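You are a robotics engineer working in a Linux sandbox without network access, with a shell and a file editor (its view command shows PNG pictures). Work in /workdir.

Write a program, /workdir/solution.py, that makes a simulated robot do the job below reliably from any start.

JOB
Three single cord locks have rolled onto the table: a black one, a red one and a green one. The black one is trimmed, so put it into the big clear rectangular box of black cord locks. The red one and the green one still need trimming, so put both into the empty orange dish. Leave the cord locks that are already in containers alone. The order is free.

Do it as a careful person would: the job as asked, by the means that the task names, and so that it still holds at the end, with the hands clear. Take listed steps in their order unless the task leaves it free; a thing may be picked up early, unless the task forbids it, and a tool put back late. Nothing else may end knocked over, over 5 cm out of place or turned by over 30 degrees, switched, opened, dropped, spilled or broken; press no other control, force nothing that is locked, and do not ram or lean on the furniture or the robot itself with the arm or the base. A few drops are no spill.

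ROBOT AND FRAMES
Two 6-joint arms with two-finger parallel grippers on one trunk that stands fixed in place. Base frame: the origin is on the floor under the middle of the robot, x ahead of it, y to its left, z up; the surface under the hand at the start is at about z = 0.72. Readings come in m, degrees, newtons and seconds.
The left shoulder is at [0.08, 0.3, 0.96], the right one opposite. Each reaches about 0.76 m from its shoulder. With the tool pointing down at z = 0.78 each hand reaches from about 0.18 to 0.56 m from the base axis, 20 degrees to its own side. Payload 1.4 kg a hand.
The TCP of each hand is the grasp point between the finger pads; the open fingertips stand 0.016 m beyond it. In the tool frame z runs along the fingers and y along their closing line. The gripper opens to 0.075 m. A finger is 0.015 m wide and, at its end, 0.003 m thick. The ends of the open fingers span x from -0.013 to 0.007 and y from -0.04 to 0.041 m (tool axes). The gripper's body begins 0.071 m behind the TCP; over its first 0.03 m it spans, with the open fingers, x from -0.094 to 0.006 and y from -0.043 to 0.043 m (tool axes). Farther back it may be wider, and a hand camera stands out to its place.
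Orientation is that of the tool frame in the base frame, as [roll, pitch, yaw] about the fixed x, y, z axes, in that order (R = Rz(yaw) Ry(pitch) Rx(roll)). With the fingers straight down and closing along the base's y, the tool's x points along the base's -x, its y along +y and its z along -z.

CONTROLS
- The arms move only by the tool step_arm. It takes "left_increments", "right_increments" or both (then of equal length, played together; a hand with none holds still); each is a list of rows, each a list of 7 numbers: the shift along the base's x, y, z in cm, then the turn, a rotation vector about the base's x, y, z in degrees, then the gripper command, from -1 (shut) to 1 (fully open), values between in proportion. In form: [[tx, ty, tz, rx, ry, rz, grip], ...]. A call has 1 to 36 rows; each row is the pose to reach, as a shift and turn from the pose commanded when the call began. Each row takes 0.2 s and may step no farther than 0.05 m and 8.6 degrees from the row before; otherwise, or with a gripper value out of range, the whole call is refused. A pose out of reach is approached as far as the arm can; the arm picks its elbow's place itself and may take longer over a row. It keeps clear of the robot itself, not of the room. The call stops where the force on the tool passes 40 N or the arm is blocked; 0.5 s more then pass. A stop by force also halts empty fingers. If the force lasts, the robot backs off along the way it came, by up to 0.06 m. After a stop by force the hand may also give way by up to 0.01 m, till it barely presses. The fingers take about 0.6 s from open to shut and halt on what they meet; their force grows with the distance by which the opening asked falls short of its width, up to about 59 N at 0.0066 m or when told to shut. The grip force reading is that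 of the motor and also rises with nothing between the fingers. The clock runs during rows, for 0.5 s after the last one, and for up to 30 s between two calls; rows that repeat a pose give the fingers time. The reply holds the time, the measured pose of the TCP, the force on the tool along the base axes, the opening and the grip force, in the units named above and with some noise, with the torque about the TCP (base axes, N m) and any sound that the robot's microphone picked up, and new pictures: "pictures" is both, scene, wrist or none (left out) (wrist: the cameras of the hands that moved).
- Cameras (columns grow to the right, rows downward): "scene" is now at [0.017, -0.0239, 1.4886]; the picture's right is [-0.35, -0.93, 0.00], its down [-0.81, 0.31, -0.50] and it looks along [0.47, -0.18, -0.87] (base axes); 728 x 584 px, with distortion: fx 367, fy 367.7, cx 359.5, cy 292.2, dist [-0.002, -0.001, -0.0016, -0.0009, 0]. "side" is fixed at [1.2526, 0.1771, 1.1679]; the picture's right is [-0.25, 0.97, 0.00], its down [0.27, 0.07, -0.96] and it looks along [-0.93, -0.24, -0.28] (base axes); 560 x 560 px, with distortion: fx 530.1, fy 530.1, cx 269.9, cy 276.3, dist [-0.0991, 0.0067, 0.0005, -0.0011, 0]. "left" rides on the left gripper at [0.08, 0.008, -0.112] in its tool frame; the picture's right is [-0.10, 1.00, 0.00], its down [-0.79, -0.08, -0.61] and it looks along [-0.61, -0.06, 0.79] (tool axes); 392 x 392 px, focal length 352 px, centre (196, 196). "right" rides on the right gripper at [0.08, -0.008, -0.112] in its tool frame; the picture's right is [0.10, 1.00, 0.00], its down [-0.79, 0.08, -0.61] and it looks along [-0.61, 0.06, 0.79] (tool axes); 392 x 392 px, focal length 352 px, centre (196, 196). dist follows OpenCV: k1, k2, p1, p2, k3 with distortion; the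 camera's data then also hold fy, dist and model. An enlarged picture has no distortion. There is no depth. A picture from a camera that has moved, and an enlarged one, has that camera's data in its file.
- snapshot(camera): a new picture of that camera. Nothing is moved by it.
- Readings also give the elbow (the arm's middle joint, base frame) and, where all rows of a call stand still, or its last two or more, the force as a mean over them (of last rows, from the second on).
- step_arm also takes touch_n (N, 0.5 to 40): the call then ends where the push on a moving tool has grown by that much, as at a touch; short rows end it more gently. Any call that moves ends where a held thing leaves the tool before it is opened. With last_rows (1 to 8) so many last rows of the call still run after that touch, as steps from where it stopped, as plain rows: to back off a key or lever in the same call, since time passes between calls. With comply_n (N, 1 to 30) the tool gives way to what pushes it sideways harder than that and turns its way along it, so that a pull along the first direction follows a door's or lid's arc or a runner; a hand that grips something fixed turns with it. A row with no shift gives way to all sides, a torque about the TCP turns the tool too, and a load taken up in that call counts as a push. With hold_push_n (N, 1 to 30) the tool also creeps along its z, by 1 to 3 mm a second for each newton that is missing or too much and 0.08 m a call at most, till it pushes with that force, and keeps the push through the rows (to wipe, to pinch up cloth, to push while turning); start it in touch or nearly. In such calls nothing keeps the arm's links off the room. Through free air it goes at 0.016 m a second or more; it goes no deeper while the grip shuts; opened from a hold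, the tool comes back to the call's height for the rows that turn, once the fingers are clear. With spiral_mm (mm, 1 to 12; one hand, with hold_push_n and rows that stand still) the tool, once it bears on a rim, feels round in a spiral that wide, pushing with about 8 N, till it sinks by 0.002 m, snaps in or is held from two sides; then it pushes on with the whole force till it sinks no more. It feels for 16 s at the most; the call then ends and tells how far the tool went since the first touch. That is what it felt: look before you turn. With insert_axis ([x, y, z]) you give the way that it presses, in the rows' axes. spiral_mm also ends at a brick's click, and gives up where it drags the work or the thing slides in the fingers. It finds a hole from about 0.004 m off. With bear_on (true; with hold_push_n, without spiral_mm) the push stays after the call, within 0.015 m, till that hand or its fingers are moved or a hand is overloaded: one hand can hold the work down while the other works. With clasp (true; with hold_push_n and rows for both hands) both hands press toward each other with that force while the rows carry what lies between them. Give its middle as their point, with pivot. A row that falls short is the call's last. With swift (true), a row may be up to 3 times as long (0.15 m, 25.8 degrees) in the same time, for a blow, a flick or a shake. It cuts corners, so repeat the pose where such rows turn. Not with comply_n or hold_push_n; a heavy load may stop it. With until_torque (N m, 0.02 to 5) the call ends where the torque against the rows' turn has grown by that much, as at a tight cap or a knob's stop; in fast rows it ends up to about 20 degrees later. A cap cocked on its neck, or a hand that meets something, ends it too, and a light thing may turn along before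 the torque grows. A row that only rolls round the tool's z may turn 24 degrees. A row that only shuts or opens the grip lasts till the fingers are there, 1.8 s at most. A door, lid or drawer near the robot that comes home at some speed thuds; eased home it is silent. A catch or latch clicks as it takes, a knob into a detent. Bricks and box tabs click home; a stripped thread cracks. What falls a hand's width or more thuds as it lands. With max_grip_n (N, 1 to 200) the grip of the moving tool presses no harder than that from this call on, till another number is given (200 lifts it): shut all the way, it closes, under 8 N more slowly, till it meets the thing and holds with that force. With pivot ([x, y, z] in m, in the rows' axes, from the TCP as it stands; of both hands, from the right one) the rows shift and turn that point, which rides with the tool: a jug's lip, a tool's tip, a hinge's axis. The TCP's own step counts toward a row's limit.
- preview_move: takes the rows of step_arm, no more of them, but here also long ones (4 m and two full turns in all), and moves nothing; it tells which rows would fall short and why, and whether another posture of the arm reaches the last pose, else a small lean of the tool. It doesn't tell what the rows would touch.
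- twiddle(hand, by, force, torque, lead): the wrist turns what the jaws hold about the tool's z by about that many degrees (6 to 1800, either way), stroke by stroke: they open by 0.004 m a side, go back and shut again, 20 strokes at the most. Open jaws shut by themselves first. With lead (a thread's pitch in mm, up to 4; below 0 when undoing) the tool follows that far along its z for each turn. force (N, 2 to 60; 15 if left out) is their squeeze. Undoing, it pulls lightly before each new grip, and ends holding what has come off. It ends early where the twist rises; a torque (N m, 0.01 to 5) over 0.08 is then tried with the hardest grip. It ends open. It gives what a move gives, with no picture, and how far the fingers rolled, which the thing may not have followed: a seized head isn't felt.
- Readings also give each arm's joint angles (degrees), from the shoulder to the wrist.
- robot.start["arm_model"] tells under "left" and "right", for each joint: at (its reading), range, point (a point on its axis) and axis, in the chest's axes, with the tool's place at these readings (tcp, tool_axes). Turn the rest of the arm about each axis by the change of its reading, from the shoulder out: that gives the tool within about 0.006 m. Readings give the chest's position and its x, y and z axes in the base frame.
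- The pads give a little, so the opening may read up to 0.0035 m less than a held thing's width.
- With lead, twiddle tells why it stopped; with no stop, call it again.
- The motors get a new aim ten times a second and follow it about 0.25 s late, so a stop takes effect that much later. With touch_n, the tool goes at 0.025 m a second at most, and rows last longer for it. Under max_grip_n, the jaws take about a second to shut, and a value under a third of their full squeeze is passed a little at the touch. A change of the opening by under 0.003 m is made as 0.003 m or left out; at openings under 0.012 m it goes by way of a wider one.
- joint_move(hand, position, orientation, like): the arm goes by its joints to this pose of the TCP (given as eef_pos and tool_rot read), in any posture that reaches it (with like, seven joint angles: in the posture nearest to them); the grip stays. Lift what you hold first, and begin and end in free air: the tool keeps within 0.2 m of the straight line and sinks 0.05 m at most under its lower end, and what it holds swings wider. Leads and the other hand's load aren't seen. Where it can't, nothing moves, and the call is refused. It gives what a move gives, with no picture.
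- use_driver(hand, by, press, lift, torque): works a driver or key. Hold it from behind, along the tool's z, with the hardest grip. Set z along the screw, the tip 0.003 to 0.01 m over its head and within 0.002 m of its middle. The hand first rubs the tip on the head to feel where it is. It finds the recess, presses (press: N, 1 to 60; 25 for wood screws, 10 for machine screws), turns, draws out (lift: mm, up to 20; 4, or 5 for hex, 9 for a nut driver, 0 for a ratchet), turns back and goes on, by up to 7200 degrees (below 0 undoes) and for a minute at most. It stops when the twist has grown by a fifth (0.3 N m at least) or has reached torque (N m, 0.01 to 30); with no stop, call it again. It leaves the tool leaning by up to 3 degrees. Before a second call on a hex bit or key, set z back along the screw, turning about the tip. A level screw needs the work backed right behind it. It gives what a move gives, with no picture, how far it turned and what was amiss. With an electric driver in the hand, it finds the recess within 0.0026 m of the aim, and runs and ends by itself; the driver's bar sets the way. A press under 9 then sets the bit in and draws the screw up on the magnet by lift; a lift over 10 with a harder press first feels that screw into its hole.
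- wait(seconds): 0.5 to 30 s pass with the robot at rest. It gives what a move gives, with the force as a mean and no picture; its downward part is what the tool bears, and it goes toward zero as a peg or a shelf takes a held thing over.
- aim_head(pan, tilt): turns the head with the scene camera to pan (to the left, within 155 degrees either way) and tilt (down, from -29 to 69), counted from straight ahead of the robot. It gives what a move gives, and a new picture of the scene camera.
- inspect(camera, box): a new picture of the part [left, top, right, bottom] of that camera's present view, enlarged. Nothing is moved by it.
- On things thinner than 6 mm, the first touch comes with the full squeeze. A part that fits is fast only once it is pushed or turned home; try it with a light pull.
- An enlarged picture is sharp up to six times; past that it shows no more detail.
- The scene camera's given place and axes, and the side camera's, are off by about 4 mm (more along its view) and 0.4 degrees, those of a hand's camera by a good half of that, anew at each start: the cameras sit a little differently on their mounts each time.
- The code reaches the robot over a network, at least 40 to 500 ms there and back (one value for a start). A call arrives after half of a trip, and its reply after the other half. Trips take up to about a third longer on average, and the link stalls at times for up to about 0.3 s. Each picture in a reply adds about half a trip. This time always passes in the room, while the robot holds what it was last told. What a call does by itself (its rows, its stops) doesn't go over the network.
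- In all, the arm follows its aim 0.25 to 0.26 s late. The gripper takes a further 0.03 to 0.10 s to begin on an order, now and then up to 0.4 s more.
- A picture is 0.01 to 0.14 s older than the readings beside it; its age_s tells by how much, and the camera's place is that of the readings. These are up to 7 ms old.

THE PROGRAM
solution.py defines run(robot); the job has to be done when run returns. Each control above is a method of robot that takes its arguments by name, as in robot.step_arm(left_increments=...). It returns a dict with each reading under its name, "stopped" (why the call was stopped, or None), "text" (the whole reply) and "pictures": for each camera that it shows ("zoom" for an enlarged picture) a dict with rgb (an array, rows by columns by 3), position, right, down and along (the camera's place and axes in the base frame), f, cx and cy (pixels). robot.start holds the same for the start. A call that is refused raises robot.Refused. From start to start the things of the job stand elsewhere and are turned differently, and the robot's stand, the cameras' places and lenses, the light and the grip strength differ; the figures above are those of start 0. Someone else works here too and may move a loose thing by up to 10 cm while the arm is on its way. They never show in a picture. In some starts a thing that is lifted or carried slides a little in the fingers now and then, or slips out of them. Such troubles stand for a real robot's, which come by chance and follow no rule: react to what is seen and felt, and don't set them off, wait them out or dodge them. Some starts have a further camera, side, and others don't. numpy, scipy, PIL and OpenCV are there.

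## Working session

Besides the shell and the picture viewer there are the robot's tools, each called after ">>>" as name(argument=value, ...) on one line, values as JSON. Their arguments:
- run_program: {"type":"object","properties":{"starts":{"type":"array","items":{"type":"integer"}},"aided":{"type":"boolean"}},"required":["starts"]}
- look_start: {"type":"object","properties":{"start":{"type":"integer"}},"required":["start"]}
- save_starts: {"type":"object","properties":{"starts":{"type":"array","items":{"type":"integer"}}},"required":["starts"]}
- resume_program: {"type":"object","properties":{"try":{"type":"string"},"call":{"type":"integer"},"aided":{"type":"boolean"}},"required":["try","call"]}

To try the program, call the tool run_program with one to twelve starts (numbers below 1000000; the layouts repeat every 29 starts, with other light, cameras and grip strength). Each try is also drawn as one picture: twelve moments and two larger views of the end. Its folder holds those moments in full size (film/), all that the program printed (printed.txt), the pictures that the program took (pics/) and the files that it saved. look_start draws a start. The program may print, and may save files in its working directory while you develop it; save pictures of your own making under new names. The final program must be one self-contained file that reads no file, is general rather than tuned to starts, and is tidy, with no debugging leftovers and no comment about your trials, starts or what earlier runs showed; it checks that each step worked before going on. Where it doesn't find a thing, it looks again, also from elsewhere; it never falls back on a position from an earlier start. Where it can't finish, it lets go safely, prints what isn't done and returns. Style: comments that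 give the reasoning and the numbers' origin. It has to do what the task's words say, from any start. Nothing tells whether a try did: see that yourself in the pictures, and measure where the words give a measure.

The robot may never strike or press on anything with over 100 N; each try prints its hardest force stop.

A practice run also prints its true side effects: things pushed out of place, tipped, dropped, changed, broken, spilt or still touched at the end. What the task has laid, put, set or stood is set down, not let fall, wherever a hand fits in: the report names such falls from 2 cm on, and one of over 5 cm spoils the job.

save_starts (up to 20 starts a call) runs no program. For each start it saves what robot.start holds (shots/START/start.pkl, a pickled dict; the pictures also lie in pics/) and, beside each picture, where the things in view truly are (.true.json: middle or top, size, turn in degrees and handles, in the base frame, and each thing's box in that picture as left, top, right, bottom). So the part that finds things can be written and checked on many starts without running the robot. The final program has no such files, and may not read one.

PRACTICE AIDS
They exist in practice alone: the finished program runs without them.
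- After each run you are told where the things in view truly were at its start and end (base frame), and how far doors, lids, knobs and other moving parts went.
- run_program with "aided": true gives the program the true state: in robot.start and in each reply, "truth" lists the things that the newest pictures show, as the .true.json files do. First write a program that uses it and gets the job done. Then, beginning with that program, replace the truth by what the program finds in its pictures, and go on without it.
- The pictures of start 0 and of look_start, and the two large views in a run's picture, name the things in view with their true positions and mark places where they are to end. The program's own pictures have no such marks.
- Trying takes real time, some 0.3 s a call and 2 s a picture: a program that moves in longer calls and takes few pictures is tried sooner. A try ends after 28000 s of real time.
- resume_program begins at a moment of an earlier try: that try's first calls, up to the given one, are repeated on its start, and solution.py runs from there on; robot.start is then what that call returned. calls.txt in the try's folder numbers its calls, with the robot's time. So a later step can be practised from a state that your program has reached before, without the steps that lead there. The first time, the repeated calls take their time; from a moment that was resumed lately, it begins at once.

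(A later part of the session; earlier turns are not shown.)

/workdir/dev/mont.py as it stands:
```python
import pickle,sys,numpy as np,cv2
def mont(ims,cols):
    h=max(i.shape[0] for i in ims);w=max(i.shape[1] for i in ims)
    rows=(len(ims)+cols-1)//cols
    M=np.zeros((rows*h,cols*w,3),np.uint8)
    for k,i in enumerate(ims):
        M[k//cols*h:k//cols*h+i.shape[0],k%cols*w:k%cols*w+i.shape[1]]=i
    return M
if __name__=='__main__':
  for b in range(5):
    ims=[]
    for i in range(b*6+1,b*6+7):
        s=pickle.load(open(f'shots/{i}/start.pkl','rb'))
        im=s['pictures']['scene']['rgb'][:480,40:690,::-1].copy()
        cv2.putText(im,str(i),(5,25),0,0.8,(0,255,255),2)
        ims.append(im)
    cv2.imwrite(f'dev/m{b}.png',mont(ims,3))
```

View /workdir/dev/a.png

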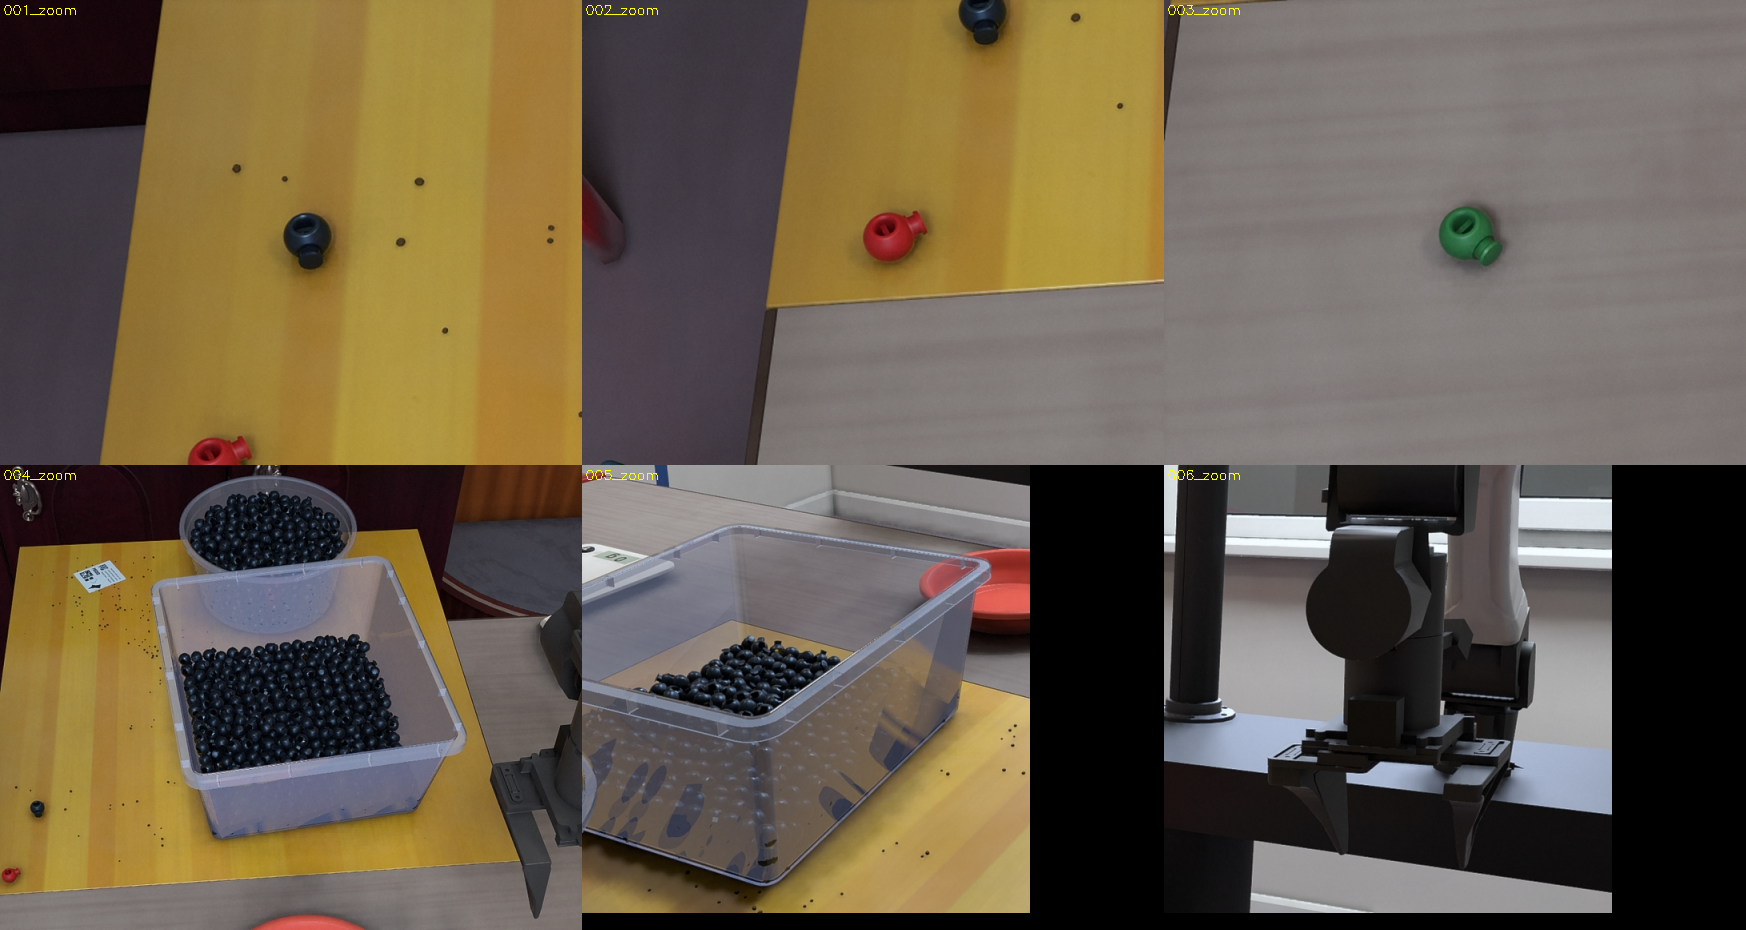

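View /workdir/dev/b.png

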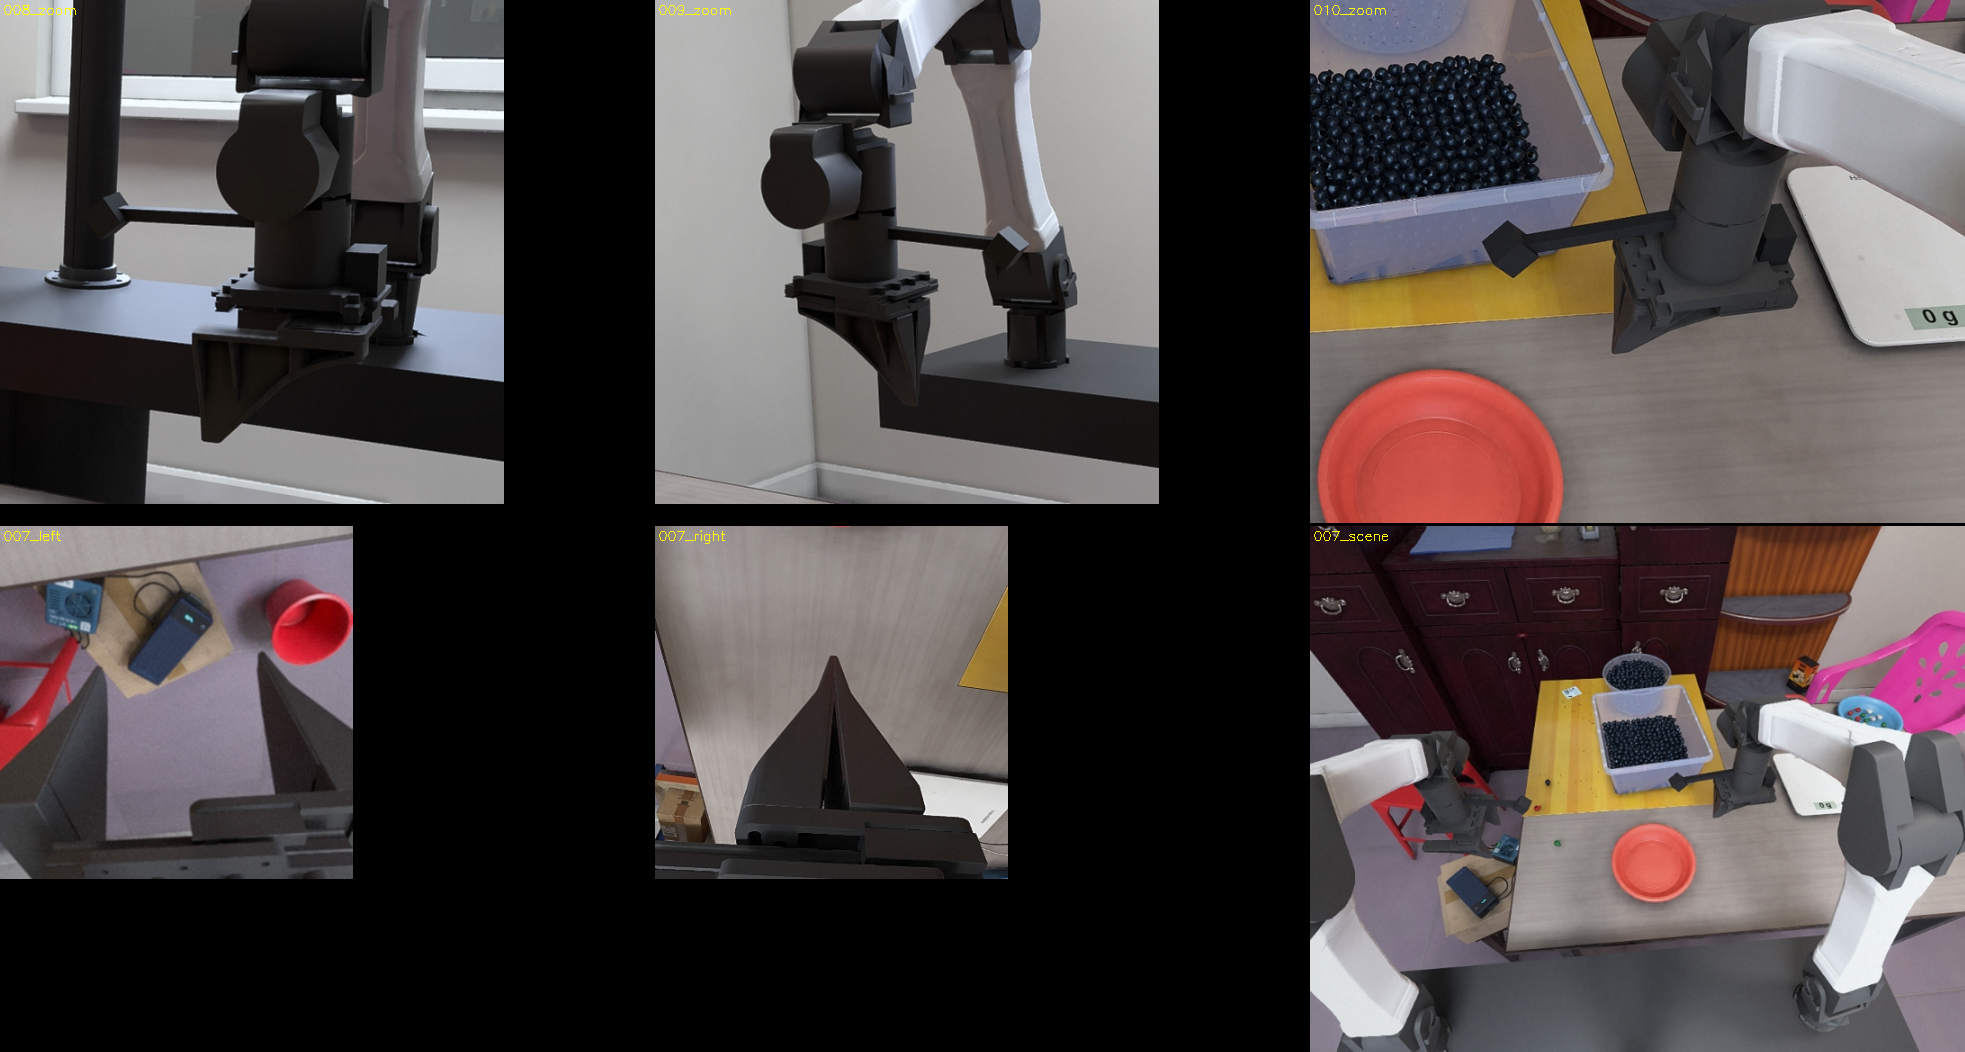

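```bash
cd /workdir; cat > dev/lib.py <<'E'
import numpy as np,cv2,pickle,json
from scipy.spatial.transform import Rotation as Rot
def proj(p,X):
    d=np.asarray(X,float)-p['position']; z=d@p['along']
    x=(d@p['right'])/z; y=(d@p['down'])/z
    if 'dist' in p:
        k1,k2,p1,p2,k3=p['dist']; r2=x*x+y*y; s=1+k1*r2+k2*r2*r2+k3*r2**3
        x,y=x*s+2*p1*x*y+p2*(r2+2*x*x), y*s+p1*(r2+2*y*y)+2*p2*x*y
    return np.stack([p['cx']+p['f']*x, p['cy']+p.get('fy',p['f'])*y],-1)
def ray(p,uv):
    uv=np.asarray(uv,float)
    d=p['along']+((uv[...,0:1]-p['cx'])/p['f'])*p['right']+((uv[...,1:2]-p['cy'])/p.get('fy',p['f']))*p['down']
    return d/np.linalg.norm(d,axis=-1,keepdims=True)
def onz(p,uv,z):
    d=ray(p,uv); return p['position']+d*((z-p['position'][2])/d[...,2:3])
def pose(o,h):
    return np.array(o[h+'_eef_pos']),Rot.from_euler('xyz',o[h+'_tool_rot'],degrees=True).as_matrix()
def loadpic(base):
    p=json.load(open(base+'.json'))
    for k in ('position','right','down','along'): p[k]=np.array(p[k])
    p['rgb']=cv2.imread(base+'.png')[...,::-1].copy(); return p
def ortho(p,O,a,b,ra,rb,px):
    A,B=np.meshgrid(np.arange(ra[0],ra[1],px),np.arange(rb[0],rb[1],px))
    uv=proj(p,np.asarray(O)+A[...,None]*np.asarray(a)+B[...,None]*np.asarray(b)).astype(np.float32)
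    return cv2.remap(p['rgb'],uv[...,0],uv[...,1],cv2.INTER_LINEAR)
E
python3 - <<'E'
import sys; sys.path.insert(0,'dev')
from lib import *
from mont import mont
L=pickle.load(open('runs/005_start1/log.pkl','rb'))
ims=[]
def grid(im,ra,rb,px):
    im=(255*(im/255.)**0.5).astype(np.uint8)[...,::-1].copy()
    for v in np.arange(-0.3,0.3,0.02):
        x=int((v-ra[0])/px); y=int((v-rb[0])/px)
        cv2.line(im,(x,0),(x,8),(0,255,255),1); cv2.putText(im,'%d'%round(v*100),(x-8,20),0,.35,(0,0,255),1); cv2.putText(im,'%d'%round(v*100),(0,y+4),0,.35,(0,0,255),1)
        for w in np.arange(-0.3,0.3,0.02): cv2.circle(im,(x,int((w-rb[0])/px)),1,(0,255,255),-1)
    return im
P,R=pose(L[7],'left')
ra,rb,px=(-.14,.12),(-.28,.04),.0005
ims.append(grid(ortho(L[8]['pictures']['zoom'],P,R[:,0],R[:,2],ra,rb,px),ra,rb,px))
P,R=pose(L[7],'right')
ims.append(grid(ortho(L[9]['pictures']['zoom'],P,R[:,0],R[:,2],ra,rb,px),ra,rb,px))
P,R=pose(L[0],'left')
ra=(-.13,.13)
ims.append(grid(ortho(L[6]['pictures']['zoom'],P-0.04*R[:,0],R[:,1],R[:,2],ra,rb,px),ra,rb,px))
cv2.imwrite('dev/a.png',mont(ims,3))
# heap height by plane sweep between scene and side
a,b=L[4]['pictures']['zoom'],L[5]['pictures']['zoom']
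ims=[]
for z in (0.72,0.74,0.755,0.77,0.855):
    A=ortho(a,[0,0,z],[0,-1,0],[-1,0,0],(-.1,.3),(-.93,-.55),.001); B=ortho(b,[0,0,z],[0,-1,0],[-1,0,0],(-.1,.3),(-.93,-.55),.001)
    g=lambda i:(255*(i.mean(2)/255)**.6).astype(np.uint8)
    im=np.dstack([g(A),g(A),g(B)]); cv2.putText(im,str(z),(5,20),0,.6,(0,255,255),2); ims.append(im)
cv2.imwrite('dev/b.png',mont(ims,3))
E
```

```text
(no output)
```

View /workdir/dev/a.png

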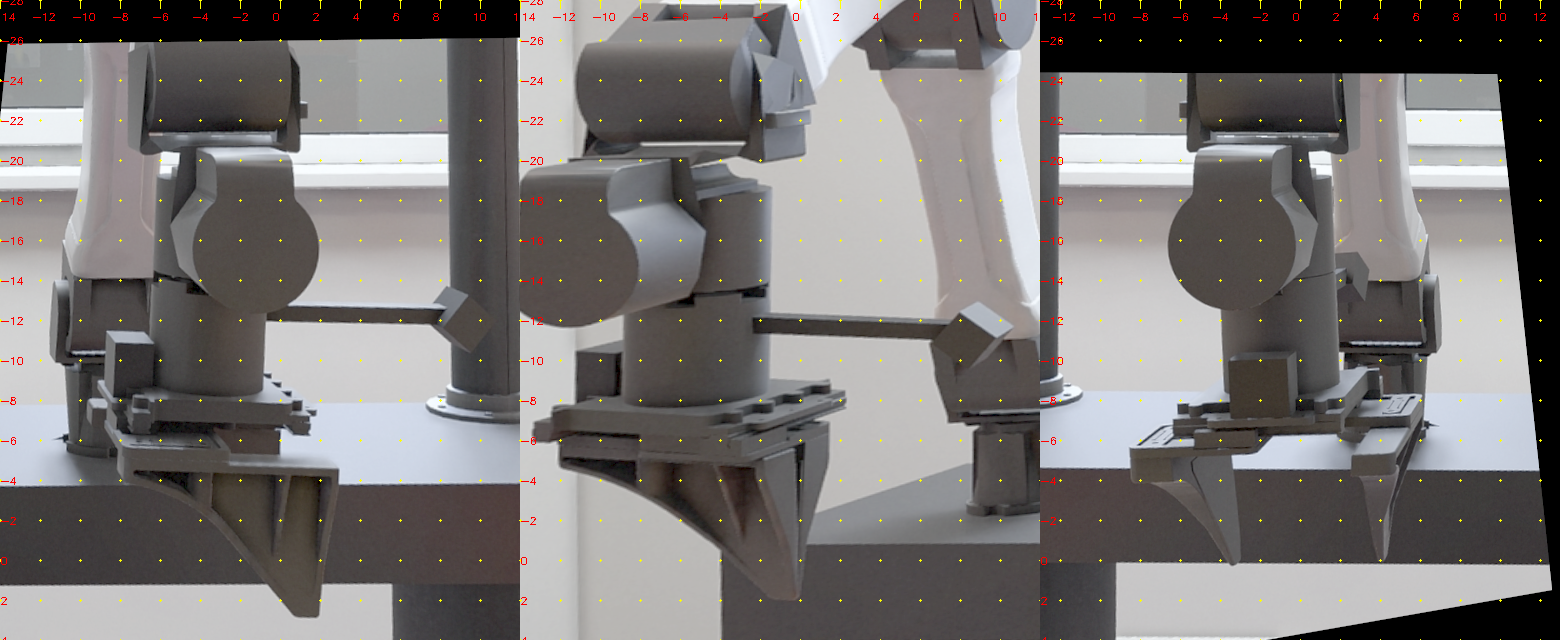

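View /workdir/dev/b.png

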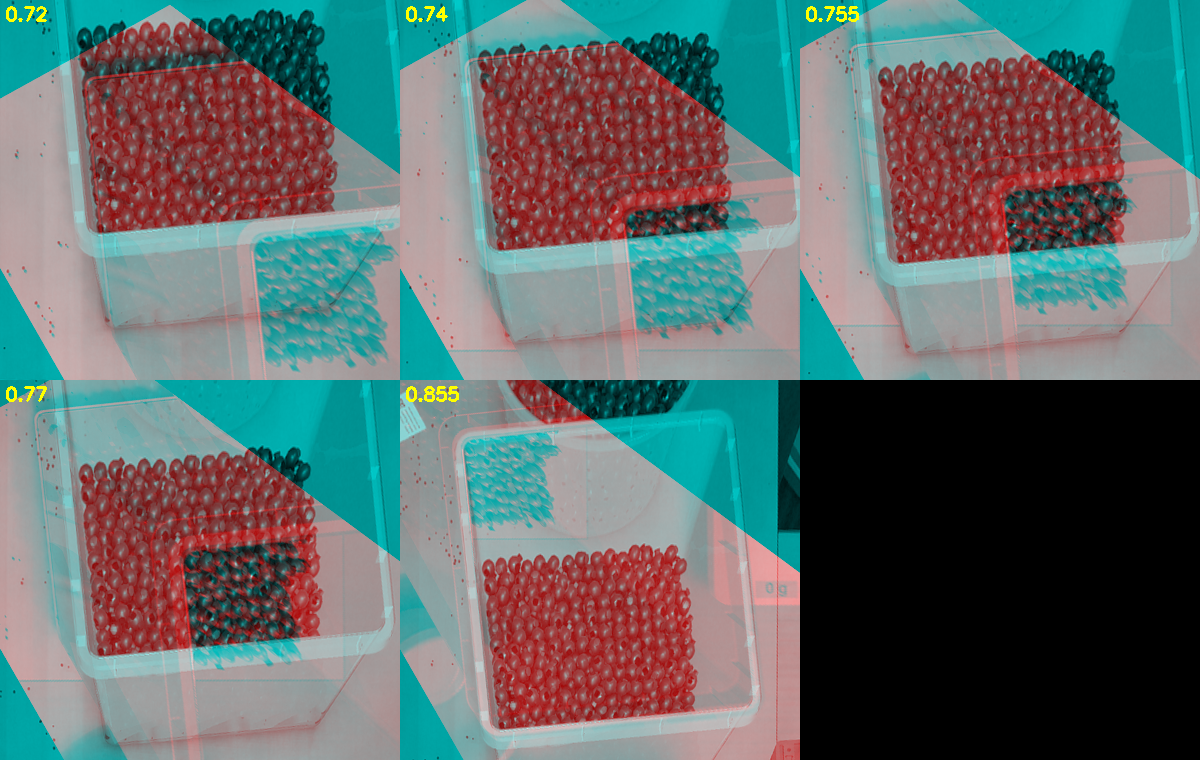

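```bash
cd /workdir; cat > dev/kin.py <<'E'
import numpy as np, json
from scipy.spatial.transform import Rotation as Rot
SIDE={'left':1,'right':-1}
L1,L2,L3,L4,OFF=0.264,0.2522,0.074,0.1664,0.044
def ik(hand,P,R):
    """P (...,3), R (...,3,3) -> dict"""
    W=P-OFF*R[...,0]-L4*R[...,2]
    dx,dy=W[...,0]-0.06,W[...,1]-0.3*SIDE[hand]
    r=np.hypot(dx,dy); e=np.stack([dx/r,dy/r,0*r],-1); n=np.stack([-dy/r,dx/r,0*r],-1)
    z=R[...,2]; zn=(z*n).sum(-1)
    u=z-zn[...,None]*n; u/=np.linalg.norm(u,axis=-1,keepdims=True)
    x0=np.cross(n,u); y0=np.cross(z,x0)
    roll=np.degrees(np.arctan2((R[...,0]*y0).sum(-1),(R[...,0]*x0).sum(-1)))
    J=W-L3*u; S=np.array([0.06,0.3*SIDE[hand],0.96])+0.02*e
    d=J-S; h=(d*e).sum(-1); D=np.linalg.norm(d,axis=-1)
    a=np.arccos(np.clip((L1**2+D**2-L2**2)/(2*L1*D),-1,1))
    el=np.arctan2(d[...,2],h)+a
    E=S+L1*(np.cos(el)[...,None]*e+np.sin(el)[...,None]*np.array([0,0,1.]))
    f=J-E; fel=np.arctan2(f[...,2],(f*e).sum(-1))
    q2=90-np.degrees(el); q3=np.degrees(el-fel)+13.8
    q4=90-q2-q3-np.degrees(np.arctan2(u[...,2],(u*e).sum(-1)))
    return dict(D=D,az=np.degrees(np.arctan2(dy,dx)),q2=q2,q3=q3,q4=q4,q5=np.degrees(np.arcsin(zn)),roll=roll,W=W,J=J,E=E,x0=x0)
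def hand_pts(gap,hand):
    p=[]
    for s in (-1,1):
        g=gap/2
        for x,t,z in [(0.007,0,0.016),(-0.007,0,0.016),(0.007,.003,0.016),(-0.007,.003,0.016),(0.008,.006,0),(-0.02,.006,0),(0.009,.02,-.025),(-0.045,.015,-.03),(0.011,.035,-.05),(-0.09,.035,-.055),(-0.09,0,-.055),(0.011,.035,-.06),(-.04,.035,-.055)]:
            p.append((x,s*(g+t),z))
        for x in (-.094,-.044,.006):
            for z in (-.06,-.08): p.append((x,s*.048,z))
        p.append((-.1,s*.012,-.11))
    for a in np.arange(0,6.28,.785):
        for z in (-.1,-.13,-.16,-.19): p.append((-.044+.03*np.cos(a),.03*np.sin(a),z))
    y=0.008*SIDE[hand]
    for x in np.arange(0,.08,.012): p.append((x,y*x/.08,-.117))
    for s in(-1,1):
        for x,z in [(.089,-.105),(.103,-.122),(.085,-.136),(.071,-.119),(.106,-.117)]: p.append((x,y+s*.012,z))
    return np.array(p)
def orient(az,tilt,roll):
    """tool z leaning toward azimuth az by tilt; roll 0 = camera beneath / toward the robot"""
    az,tilt,roll=np.broadcast_arrays(az,tilt,roll)
    return Rot.from_euler('ZYZ',np.stack([az,180-tilt,roll],-1).reshape(-1,3),degrees=True).as_matrix().reshape(az.shape+(3,3))
def layouts():
    out=[]
    for i in range(29):
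        T=json.load(open(f'/workdir/shots/{i}/pics/000_scene.true.json'))['things']
        out.append(dict(locks=[t for t in T if t['name']=='cord lock'],box=[t for t in T if t['name']=='storage box'][0],dish=[t for t in T if t['name']=='plastic dish'][0]))
    return out
E
python3 - <<'E'
import sys; sys.path.insert(0,'dev')
from kin import *; from lib import *
L=pickle.load(open('runs/005_start1/log.pkl','rb'))
for o in (L[0],L[7]):
  for h in ('left','right'):
    k=ik(h,*pose(o,h)); print(o[h+'_joint angles'],{a:np.round(b,3) for a,b in k.items() if a not in 'WJx0'},o[h+'_elbow'])
# max pick reach
az,t,ro=np.meshgrid(np.arange(-60,61,4),np.arange(30,70,1),np.arange(-120,121,3)); R=orient(az.ravel(),t.ravel(),ro.ravel())
hp=hand_pts(0.024,'left'); G=np.array([0.001,0,0.011])
rel=np.einsum('nij,pj->npi',R,hp-G)[...,2]+0.0065
tip=hp[:,2]>0.01
clear=rel[:,~tip&(hp[:,2]<-0.03)].min(1); inc=np.degrees(np.arcsin(abs(R[:,2,1])))
best=np.zeros(len(R))
for r in np.arange(.6,.76,.002):
    k=ik('left',np.array([.06+r,.3,.7265])-R@G,R); ok=(k['D']<0.514)&(abs(k['roll'])<115); best[ok]=r
for c in (0.005,0.012,0.02):
  for a in (1,10,15,20,25,30,90):
    b=np.where((clear>c)&(inc<=a),best,0); i=b.argmax(); print(c,a,round(b[i],3),az.ravel()[i],t.ravel()[i],ro.ravel()[i],round(rel[i,tip].min(),4))
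E
```

```text
[0.2, 26.7, 0.0, 93.2, 60.0, 90.5, -0.2] {'D': np.float64(0.397), 'az': np.float64(-0.234), 'q2': np.float64(26.639), 'q3': np.float64(93.283), 'q4': np.float64(59.877), 'q5': np.float64(0.499), 'roll': np.float64(0.166), 'E': array([0.198, 0.299, 1.196])} [0.198, 0.2989, 1.1961]
[-0.3, 26.8, 0.0, 93.1, 59.6, 89.7, -0.3] {'D': np.float64(0.397), 'az': np.float64(-0.281), 'q2': np.float64(26.765), 'q3': np.float64(93.207), 'q4': np.float64(59.529), 'q5': np.float64(0.302), 'roll': np.float64(-0.281), 'E': array([ 0.199, -0.301,  1.196])} [0.199, -0.3011, 1.1961]
[0.9, 19.1, 0.0, 104.6, 57.7, 90.4, 90.5] {'D': np.float64(0.362), 'az': np.float64(-0.904), 'q2': np.float64(19.027), 'q3': np.float64(104.629), 'q4': np.float64(57.648), 'q5': np.float64(0.491), 'roll': np.float64(-90.415), 'E': array([0.166, 0.298, 1.21 ])} [0.1662, 0.2981, 1.2101]
[9.1, 17.8, 0.0, 99.1, 63.1, 90.3, 98.8] {'D': np.float64(0.38), 'az': np.float64(9.109), 'q2': np.float64(17.871), 'q3': np.float64(99.023), 'q4': np.float64(63.152), 'q5': np.float64(-0.296), 'roll': np.float64(98.809), 'E': array([ 0.16 , -0.284,  1.211])} [0.16, -0.284, 1.2109]
0.005 1 0.698 -4 51 0 -0.0013
0.005 10 0.7 -4 51 12 -0.0036
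0.005 15 0.704 -8 52 18 -0.0047
0.005 20 0.708 -12 53 24 -0.0058
0.005 25 0.712 -16 54 30 -0.0067
0.005 30 0.72 -12 56 36 -0.0076
0.005 90 0.734 -16 53 90 -0.0085
0.012 1 0.688 -8 48 0 -0.0013
0.012 10 0.692 -12 49 12 -0.0036
0.012 15 0.694 -12 49 18 -0.0046
0.012 20 0.698 -16 50 24 -0.0056
0.012 25 0.706 -16 52 30 -0.0066
0.012 30 0.712 -12 53 36 -0.0074
0.012 90 0.724 -16 48 93 -0.0083
0.02 1 0.678 -8 45 0 -0.0013
0.02 10 0.682 -12 46 12 -0.0034
0.02 15 0.684 -16 46 21 -0.0049
0.02 20 0.694 -12 48 27 -0.0059
0.02 25 0.698 -16 49 33 -0.0067
0.02 30 0.698 -16 49 33 -0.0067
0.02 90 0.708 -20 42 93 -0.0075
```

```bash
cd /workdir; cat > dev/boxopt.py <<'E'
import sys; sys.path.insert(0,'dev')
from kin import *
def wall_clear(pts,c,yaw):
    """distance of points to the box wall (rim band + sloping wall)"""
    d=pts[...,:2]-c; cs,sn=np.cos(yaw),np.sin(yaw)
    u=abs(d[...,0]*cs+d[...,1]*sn)-0.1565; v=abs(-d[...,0]*sn+d[...,1]*cs)-0.1425
    s=np.where((u>0)&(v>0),np.hypot(u,v),np.maximum(u,v))  # outside of rim >0
    z=pts[...,2]; inner=-0.014-np.clip(0.856-z,0,1)*0.09
    h=np.maximum(np.maximum(s,inner-s),0); return np.hypot(h,np.maximum(z-0.856,0))
def dense(hand):
    p=hand_pts(0.024,hand); return p
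def solve(hand,box,zl,maxD=0.512):
    c=np.array(box['centre'][:2]); yaw=np.radians(box['yaw']); hp=dense(hand); G=np.array([0,0,0.010])
    b=np.array([0.06,0.3*SIDE[hand]]); a0=np.degrees(np.arctan2(*(c-b)[::-1]))
    az,t,ro=np.meshgrid(a0+np.arange(-40,41,20),np.arange(0,61,4),np.arange(-135,136,15)); az,t,ro=az.ravel(),t.ravel(),ro.ravel(); R=orient(az,t,ro)
    best=(-1,)
    for u in np.arange(-.12,.121,.015):
      for v in np.arange(-.105,.106,.015):
        X=np.array([*(c+u*np.array([np.cos(yaw),np.sin(yaw)])+v*np.array([-np.sin(yaw),np.cos(yaw)])),zl])
        P=X-R@G; k=ik(hand,P,R); ok=np.flatnonzero((k['D']<maxD)&(abs(k['roll'])<113)&(abs(k['q4'])<85))
        if not len(ok): continue
        pts=P[ok,None]+np.einsum('nij,pj->npi',R[ok],hp)
        cl=wall_clear(pts,c,yaw).min(1)
        cl=np.minimum(cl,pts[:,hp[:,2]<-.03,2].min(1)-0.755)
        for key in 'WJ': cl=np.minimum(cl,wall_clear(k[key][ok],c,yaw)-0.04)
        i=cl.argmax()
        if cl[i]>best[0]: best=(round(cl[i],3),round(az[ok[i]]-a0),t[ok[i]],ro[ok[i]],round(u,2),round(v,2))
    return tuple(float(x) for x in best)
if __name__=='__main__':
  for i,l in enumerate(layouts()):
    print(i,l['box']['centre'][:2],l['box']['yaw'],*[f"{h[0]}{z}:{solve(h,l['box'],z)}" for h in SIDE for z in (0.77,0.80)])
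E
time python3 dev/boxopt.py
```

```text
0 [0.673, -0.232] -7.0 l0.77:(0.001, -40.0, 48.0, 60.0, -0.1, 0.08) l0.8:(0.003, 20.0, 48.0, -60.0, -0.09, 0.09) r0.77:(0.043, 20.0, 16.0, 120.0, -0.03, 0.03) r0.8:(0.058, 20.0, 20.0, 120.0, -0.02, 0.04)
1 [0.74, -0.105] -174.0 l0.77:(0.002, 20.0, 48.0, -60.0, 0.09, -0.09) l0.8:(0.004, 0.0, 60.0, 60.0, 0.02, -0.08) r0.77:(0.017, -20.0, 40.0, 75.0, 0.02, 0.02) r0.8:(0.032, 0.0, 40.0, -75.0, 0.02, 0.08)
2 [0.631, -0.033] -9.0 l0.77:(0.035, 0.0, 28.0, -105.0, -0.02, -0.03) l0.8:(0.046, 0.0, 40.0, 105.0, 0.04, 0.02) r0.77:(0.04, 20.0, 24.0, 120.0, -0.03, 0.04) r0.8:(0.055, 0.0, 36.0, -105.0, 0.06, 0.0)
3 [0.662, -0.284] -97.0 l0.77:(0.0, -20.0, 36.0, 90.0, -0.12, -0.1) l0.8:(0.003, -40.0, 60.0, 60.0, -0.09, -0.09) r0.77:(0.047, 20.0, 20.0, 120.0, -0.03, 0.0) r0.8:(0.067, 20.0, 24.0, 120.0, -0.04, 0.02)
4 [0.634, -0.203] -28.0 l0.77:(0.002, 20.0, 52.0, 15.0, -0.06, 0.08) l0.8:(0.009, 0.0, 52.0, 60.0, -0.03, 0.09) r0.77:(0.052, 20.0, 16.0, -90.0, 0.03, 0.0) r0.8:(0.062, 20.0, 20.0, -90.0, 0.04, 0.0)
5 [0.693, -0.192] -174.0 l0.77:(0.001, -40.0, 48.0, 45.0, 0.1, -0.08) l0.8:(0.004, -20.0, 52.0, 105.0, 0.1, 0.02) r0.77:(0.039, 20.0, 24.0, 120.0, 0.02, -0.03) r0.8:(0.053, -20.0, 32.0, -105.0, 0.0, 0.04)
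6 [0.614, -0.121] -78.0 l0.77:(0.017, 0.0, 40.0, 105.0, -0.03, 0.03) l0.8:(0.033, 0.0, 48.0, 105.0, -0.02, 0.06) r0.77:(0.052, -20.0, 16.0, -105.0, 0.02, 0.0) r0.8:(0.068, -40.0, 24.0, -120.0, 0.06, 0.02)
7 [0.692, -0.13] -14.0 l0.77:(0.004, 20.0, 52.0, 0.0, -0.06, 0.04) l0.8:(0.01, 0.0, 52.0, 60.0, -0.03, 0.08) r0.77:(0.034, 0.0, 24.0, 105.0, -0.03, 0.03) r0.8:(0.05, 0.0, 36.0, -105.0, 0.04, -0.02)
8 [0.604, -0.105] -174.0 l0.77:(0.025, -20.0, 44.0, 90.0, -0.02, 0.03) l0.8:(0.043, 0.0, 44.0, 105.0, -0.04, 0.0) r0.77:(0.047, 40.0, 16.0, 120.0, 0.03, -0.04) r0.8:(0.067, -40.0, 20.0, -120.0, -0.02, 0.04)
9 [0.681, 0.012] 0.0 l0.77:(0.026, 0.0, 36.0, -105.0, -0.02, -0.03) l0.8:(0.04, 0.0, 44.0, 105.0, 0.04, 0.03) r0.77:(0.02, -20.0, 36.0, 90.0, -0.02, 0.0) r0.8:(0.032, 0.0, 44.0, -105.0, 0.03, -0.03)
10 [0.681, -0.124] -94.0 l0.77:(0.002, 0.0, 40.0, 15.0, -0.06, -0.08) l0.8:(0.014, 0.0, 52.0, 60.0, -0.09, 0.0) r0.77:(0.04, 0.0, 28.0, 105.0, -0.03, 0.0) r0.8:(0.056, 0.0, 32.0, 105.0, -0.03, 0.02)
11 [0.672, -0.117] -98.0 l0.77:(0.004, 0.0, 44.0, -30.0, -0.03, -0.06) l0.8:(0.018, 0.0, 52.0, 75.0, -0.08, 0.02) r0.77:(0.04, 0.0, 28.0, 105.0, -0.03, 0.0) r0.8:(0.058, 0.0, 32.0, 105.0, -0.04, 0.02)
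12 [0.623, -0.055] -174.0 l0.77:(0.026, 20.0, 40.0, -90.0, -0.02, 0.03) l0.8:(0.044, 0.0, 44.0, 105.0, -0.06, 0.0) r0.77:(0.042, 20.0, 24.0, 105.0, 0.02, -0.04) r0.8:(0.058, 20.0, 20.0, 120.0, 0.02, -0.04)
13 [0.704, -0.067] 108.0 l0.77:(0.004, -20.0, 40.0, 30.0, 0.08, 0.04) l0.8:(0.019, 0.0, 44.0, 45.0, 0.08, 0.02) r0.77:(0.02, -40.0, 48.0, 45.0, -0.06, 0.0) r0.8:(0.034, 0.0, 44.0, 90.0, 0.0, -0.02)
14 [0.662, -0.047] -84.0 l0.77:(0.018, 20.0, 32.0, 75.0, -0.09, -0.02) l0.8:(0.032, 0.0, 44.0, -105.0, 0.03, 0.0) r0.77:(0.04, 0.0, 28.0, 105.0, -0.02, 0.0) r0.8:(0.052, 0.0, 36.0, 105.0, -0.03, 0.02)
15 [0.593, -0.164] 78.0 l0.77:(0.014, 20.0, 40.0, -90.0, 0.02, 0.0) l0.8:(0.029, 0.0, 40.0, 60.0, 0.08, 0.0) r0.77:(0.056, 20.0, 12.0, 135.0, 0.03, -0.03) r0.8:(0.071, 20.0, 8.0, 135.0, 0.03, 0.0)
16 [0.561, -0.096] -85.0 l0.77:(0.034, -20.0, 44.0, 15.0, 0.06, -0.02) l0.8:(0.052, 0.0, 36.0, -105.0, 0.04, 0.02) r0.77:(0.056, 40.0, 8.0, 120.0, -0.03, -0.02) r0.8:(0.071, 20.0, 20.0, 120.0, -0.04, 0.02)
17 [0.662, -0.064] -177.0 l0.77:(0.016, 20.0, 32.0, 75.0, 0.03, -0.09) l0.8:(0.033, 0.0, 36.0, 60.0, 0.02, -0.06) r0.77:(0.036, 20.0, 24.0, 120.0, 0.03, -0.04) r0.8:(0.051, -20.0, 32.0, -105.0, -0.02, 0.04)
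18 [0.721, -0.026] 174.0 l0.77:(0.004, 0.0, 40.0, 75.0, 0.03, -0.09) l0.8:(0.018, 0.0, 52.0, 75.0, 0.0, -0.08) r0.77:(0.013, -20.0, 36.0, -75.0, 0.03, 0.09) r0.8:(0.029, 0.0, 40.0, -60.0, 0.02, 0.06)
19 [0.692, -0.126] -104.0 l0.77:(0.002, -20.0, 40.0, 45.0, -0.09, -0.08) l0.8:(0.01, -20.0, 56.0, -45.0, -0.03, -0.06) r0.77:(0.035, -20.0, 36.0, 90.0, -0.02, 0.02) r0.8:(0.05, 0.0, 40.0, 105.0, -0.04, 0.02)
20 [0.652, -0.279] 109.0 l0.77:(0.0, -20.0, 60.0, 90.0, 0.04, 0.1) l0.8:(0.002, 0.0, 52.0, 75.0, 0.09, 0.09) r0.77:(0.052, 0.0, 16.0, -105.0, -0.02, 0.0) r0.8:(0.069, 0.0, 20.0, -105.0, -0.03, -0.02)
21 [0.704, -0.143] 179.0 l0.77:(0.001, -20.0, 40.0, -135.0, 0.09, -0.09) l0.8:(0.006, 0.0, 56.0, -30.0, 0.06, -0.03) r0.77:(0.031, 20.0, 28.0, 120.0, 0.03, -0.04) r0.8:(0.05, 0.0, 32.0, 105.0, 0.0, -0.03)
22 [0.674, -0.108] -173.0 l0.77:(0.005, 0.0, 36.0, -45.0, 0.09, -0.03) l0.8:(0.021, 0.0, 44.0, 45.0, 0.03, -0.06) r0.77:(0.037, 0.0, 24.0, 105.0, 0.02, -0.02) r0.8:(0.053, 20.0, 32.0, 120.0, 0.0, -0.06)
23 [0.653, -0.117] -95.0 l0.77:(0.008, 20.0, 40.0, 75.0, -0.1, -0.02) l0.8:(0.023, 20.0, 48.0, 75.0, -0.09, 0.0) r0.77:(0.045, 0.0, 24.0, 105.0, -0.03, 0.0) r0.8:(0.06, 0.0, 28.0, 105.0, -0.03, 0.02)
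24 [0.666, -0.185] 93.0 l0.77:(0.002, 0.0, 40.0, 45.0, 0.09, 0.08) l0.8:(0.01, 20.0, 56.0, -30.0, 0.04, 0.04) r0.77:(0.043, -20.0, 24.0, -105.0, -0.02, 0.0) r0.8:(0.064, -20.0, 32.0, -105.0, -0.03, -0.03)
25 [0.675, -0.155] 100.0 l0.77:(0.002, 0.0, 40.0, -45.0, 0.09, 0.08) l0.8:(0.014, -20.0, 52.0, 30.0, 0.06, 0.03) r0.77:(0.041, 0.0, 28.0, -90.0, 0.0, -0.02) r0.8:(0.057, -20.0, 36.0, -105.0, -0.03, -0.03)
26 [0.702, -0.222] 114.0 l0.77:(0.0, -20.0, 60.0, 90.0, 0.04, 0.1) l0.8:(0.001, 0.0, 52.0, 75.0, 0.09, 0.09) r0.77:(0.04, 0.0, 28.0, -105.0, -0.02, 0.0) r0.8:(0.057, 0.0, 36.0, -105.0, -0.03, -0.03)
27 [0.715, -0.027] -101.0 l0.77:(0.003, 0.0, 44.0, 75.0, -0.1, -0.02) l0.8:(0.021, 0.0, 48.0, 75.0, -0.09, 0.0) r0.77:(0.013, -20.0, 36.0, -75.0, 0.1, -0.02) r0.8:(0.031, -20.0, 40.0, -75.0, 0.09, 0.0)
28 [0.709, -0.015] -91.0 l0.77:(0.006, 0.0, 36.0, -30.0, -0.06, -0.06) l0.8:(0.023, 0.0, 48.0, 75.0, -0.08, 0.02) r0.77:(0.014, 0.0, 40.0, -90.0, 0.08, 0.02) r0.8:(0.029, 0.0, 44.0, -75.0, 0.08, 0.02)
real	1m44.185s
user	1m40.569s
sys	0m3.780s
```

```bash
cd /workdir; cat > dev/core0.py <<'E'
import numpy as np, pickle, cv2
from scipy.spatial.transform import Rotation as Rot
DOWN=np.diag([-1.,1,-1])
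def proj(p,X):
    d=np.array(X)-p['position']; z=d@p['along']
    return np.array([p['cx']+p['f']*(d@p['right'])/z, p['cy']+p['f']*(d@p['down'])/z])
def att(az,tilt,spin):
    a=np.radians(az)
    return Rot.from_rotvec(np.radians(tilt)*np.array([np.sin(a),-np.cos(a),0])).as_matrix()@Rot.from_euler('z',spin,degrees=True).as_matrix()@DOWN
LOG=[]
class Arm:
    def __init__(s,robot,name):
        s.robot,s.name=robot,name; s.grip=1.; s.note(robot.start)
    def note(s,o):
        s.o=o; s.P=np.array(o[s.name+'_eef_pos']); s.R=Rot.from_euler('xyz',o[s.name+'_tool_rot'],degrees=True).as_matrix()
    def step(s,d,rv,grip=None,speed=0.025,hold=0,**kw):
        if grip is not None: s.grip=grip
        n=int(max(1,np.ceil(np.linalg.norm(d)/speed),np.ceil(np.linalg.norm(rv)/6)))
        rows=[[*(np.array(d)*100*k/n),*(np.array(rv)*k/n),s.grip] for k in range(1,n+1)]
        rows+=[rows[-1]]*hold
        o=s.robot.step_arm(**{s.name+'_increments':[[float(x) for x in r] for r in rows]},**kw); s.note(o); return o
    def go(s,P,R,tag='',**kw):
        o=s.step(np.array(P)-s.P,Rot.from_matrix(R@s.R.T).as_rotvec(degrees=True),**kw)
        print(tag,'err mm',np.round((s.P-P)*1000,1),'deg',np.round(Rot.from_matrix(s.R@R.T).as_rotvec(degrees=True),1),'F',o[s.name+'_contact_force'],'gap',o[s.name+'_finger_gap'],o[s.name+'_finger_force'],'q',o[s.name+'_joint angles'],o['stopped'] or '')
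        return o
def zoom(robot,cam,pic,X,r):
    u,v=proj(pic,X); H,W=pic['rgb'].shape[:2]; u=np.clip(u,r,W-r); v=np.clip(v,r,H-r)
    return robot.inspect(camera=cam,box=[int(u-r),int(v-r),int(u+r),int(v+r)])['pictures']['zoom']
E
cat > dev/e1.py <<'E'
def run(robot):
    s=robot.start; T=s['truth']; locks=[t for t in T if t['name']=='cord lock']
    c=np.mean([t['centre'] for t in locks],0); sc=s['pictures']['scene']
    D=dict(start=s,scene=[zoom(robot,'scene',sc,c,60),zoom(robot,'scene',sc,c+[0.1,-.1,0],130)],views=[])
    A=Arm(robot,'left')
    x,y=c[:2]
    for P,az,t,sp in [((x-.08,y,.88),0,0,0),((x-.08,y+.02,.84),0,0,0),((x-.05,y,.84),0,10,40),((x-.04,y,.84),0,10,-40),((x-.04,y+.04,.84),0,10,-90),((x-.05,y,.84),0,20,0),((x-.02,y,.82),0,25,0),((x+.0,y,.82),0,35,0),((x+.06,y,.83),0,45,0),((x+.0,y+.04,.82),-20,35,-20),((x-.08,y,.88),0,0,0)]:
        R=att(az,t,sp)
        A.go(P,R,'go '); A.go(P,R,'fix'); o=A.go(P,R,'fix',pictures='wrist')
        D['views'].append(o)
    for d in [(1,0,0)]*4+[(-1,0,0)]*5+[(0,1,0)]*4+[(0,-1,0)]*5+[(0,0,-1)]*4+[(0,0,1)]*6:
        p=A.P; A.step(np.array(d)*.001,[0,0,0]); print(d,np.round((A.P-p)*1000,1))
    pickle.dump(D,open('log.pkl','wb'))
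E
cat dev/core0.py dev/e1.py > solution.py
```

```text
(no output)
```

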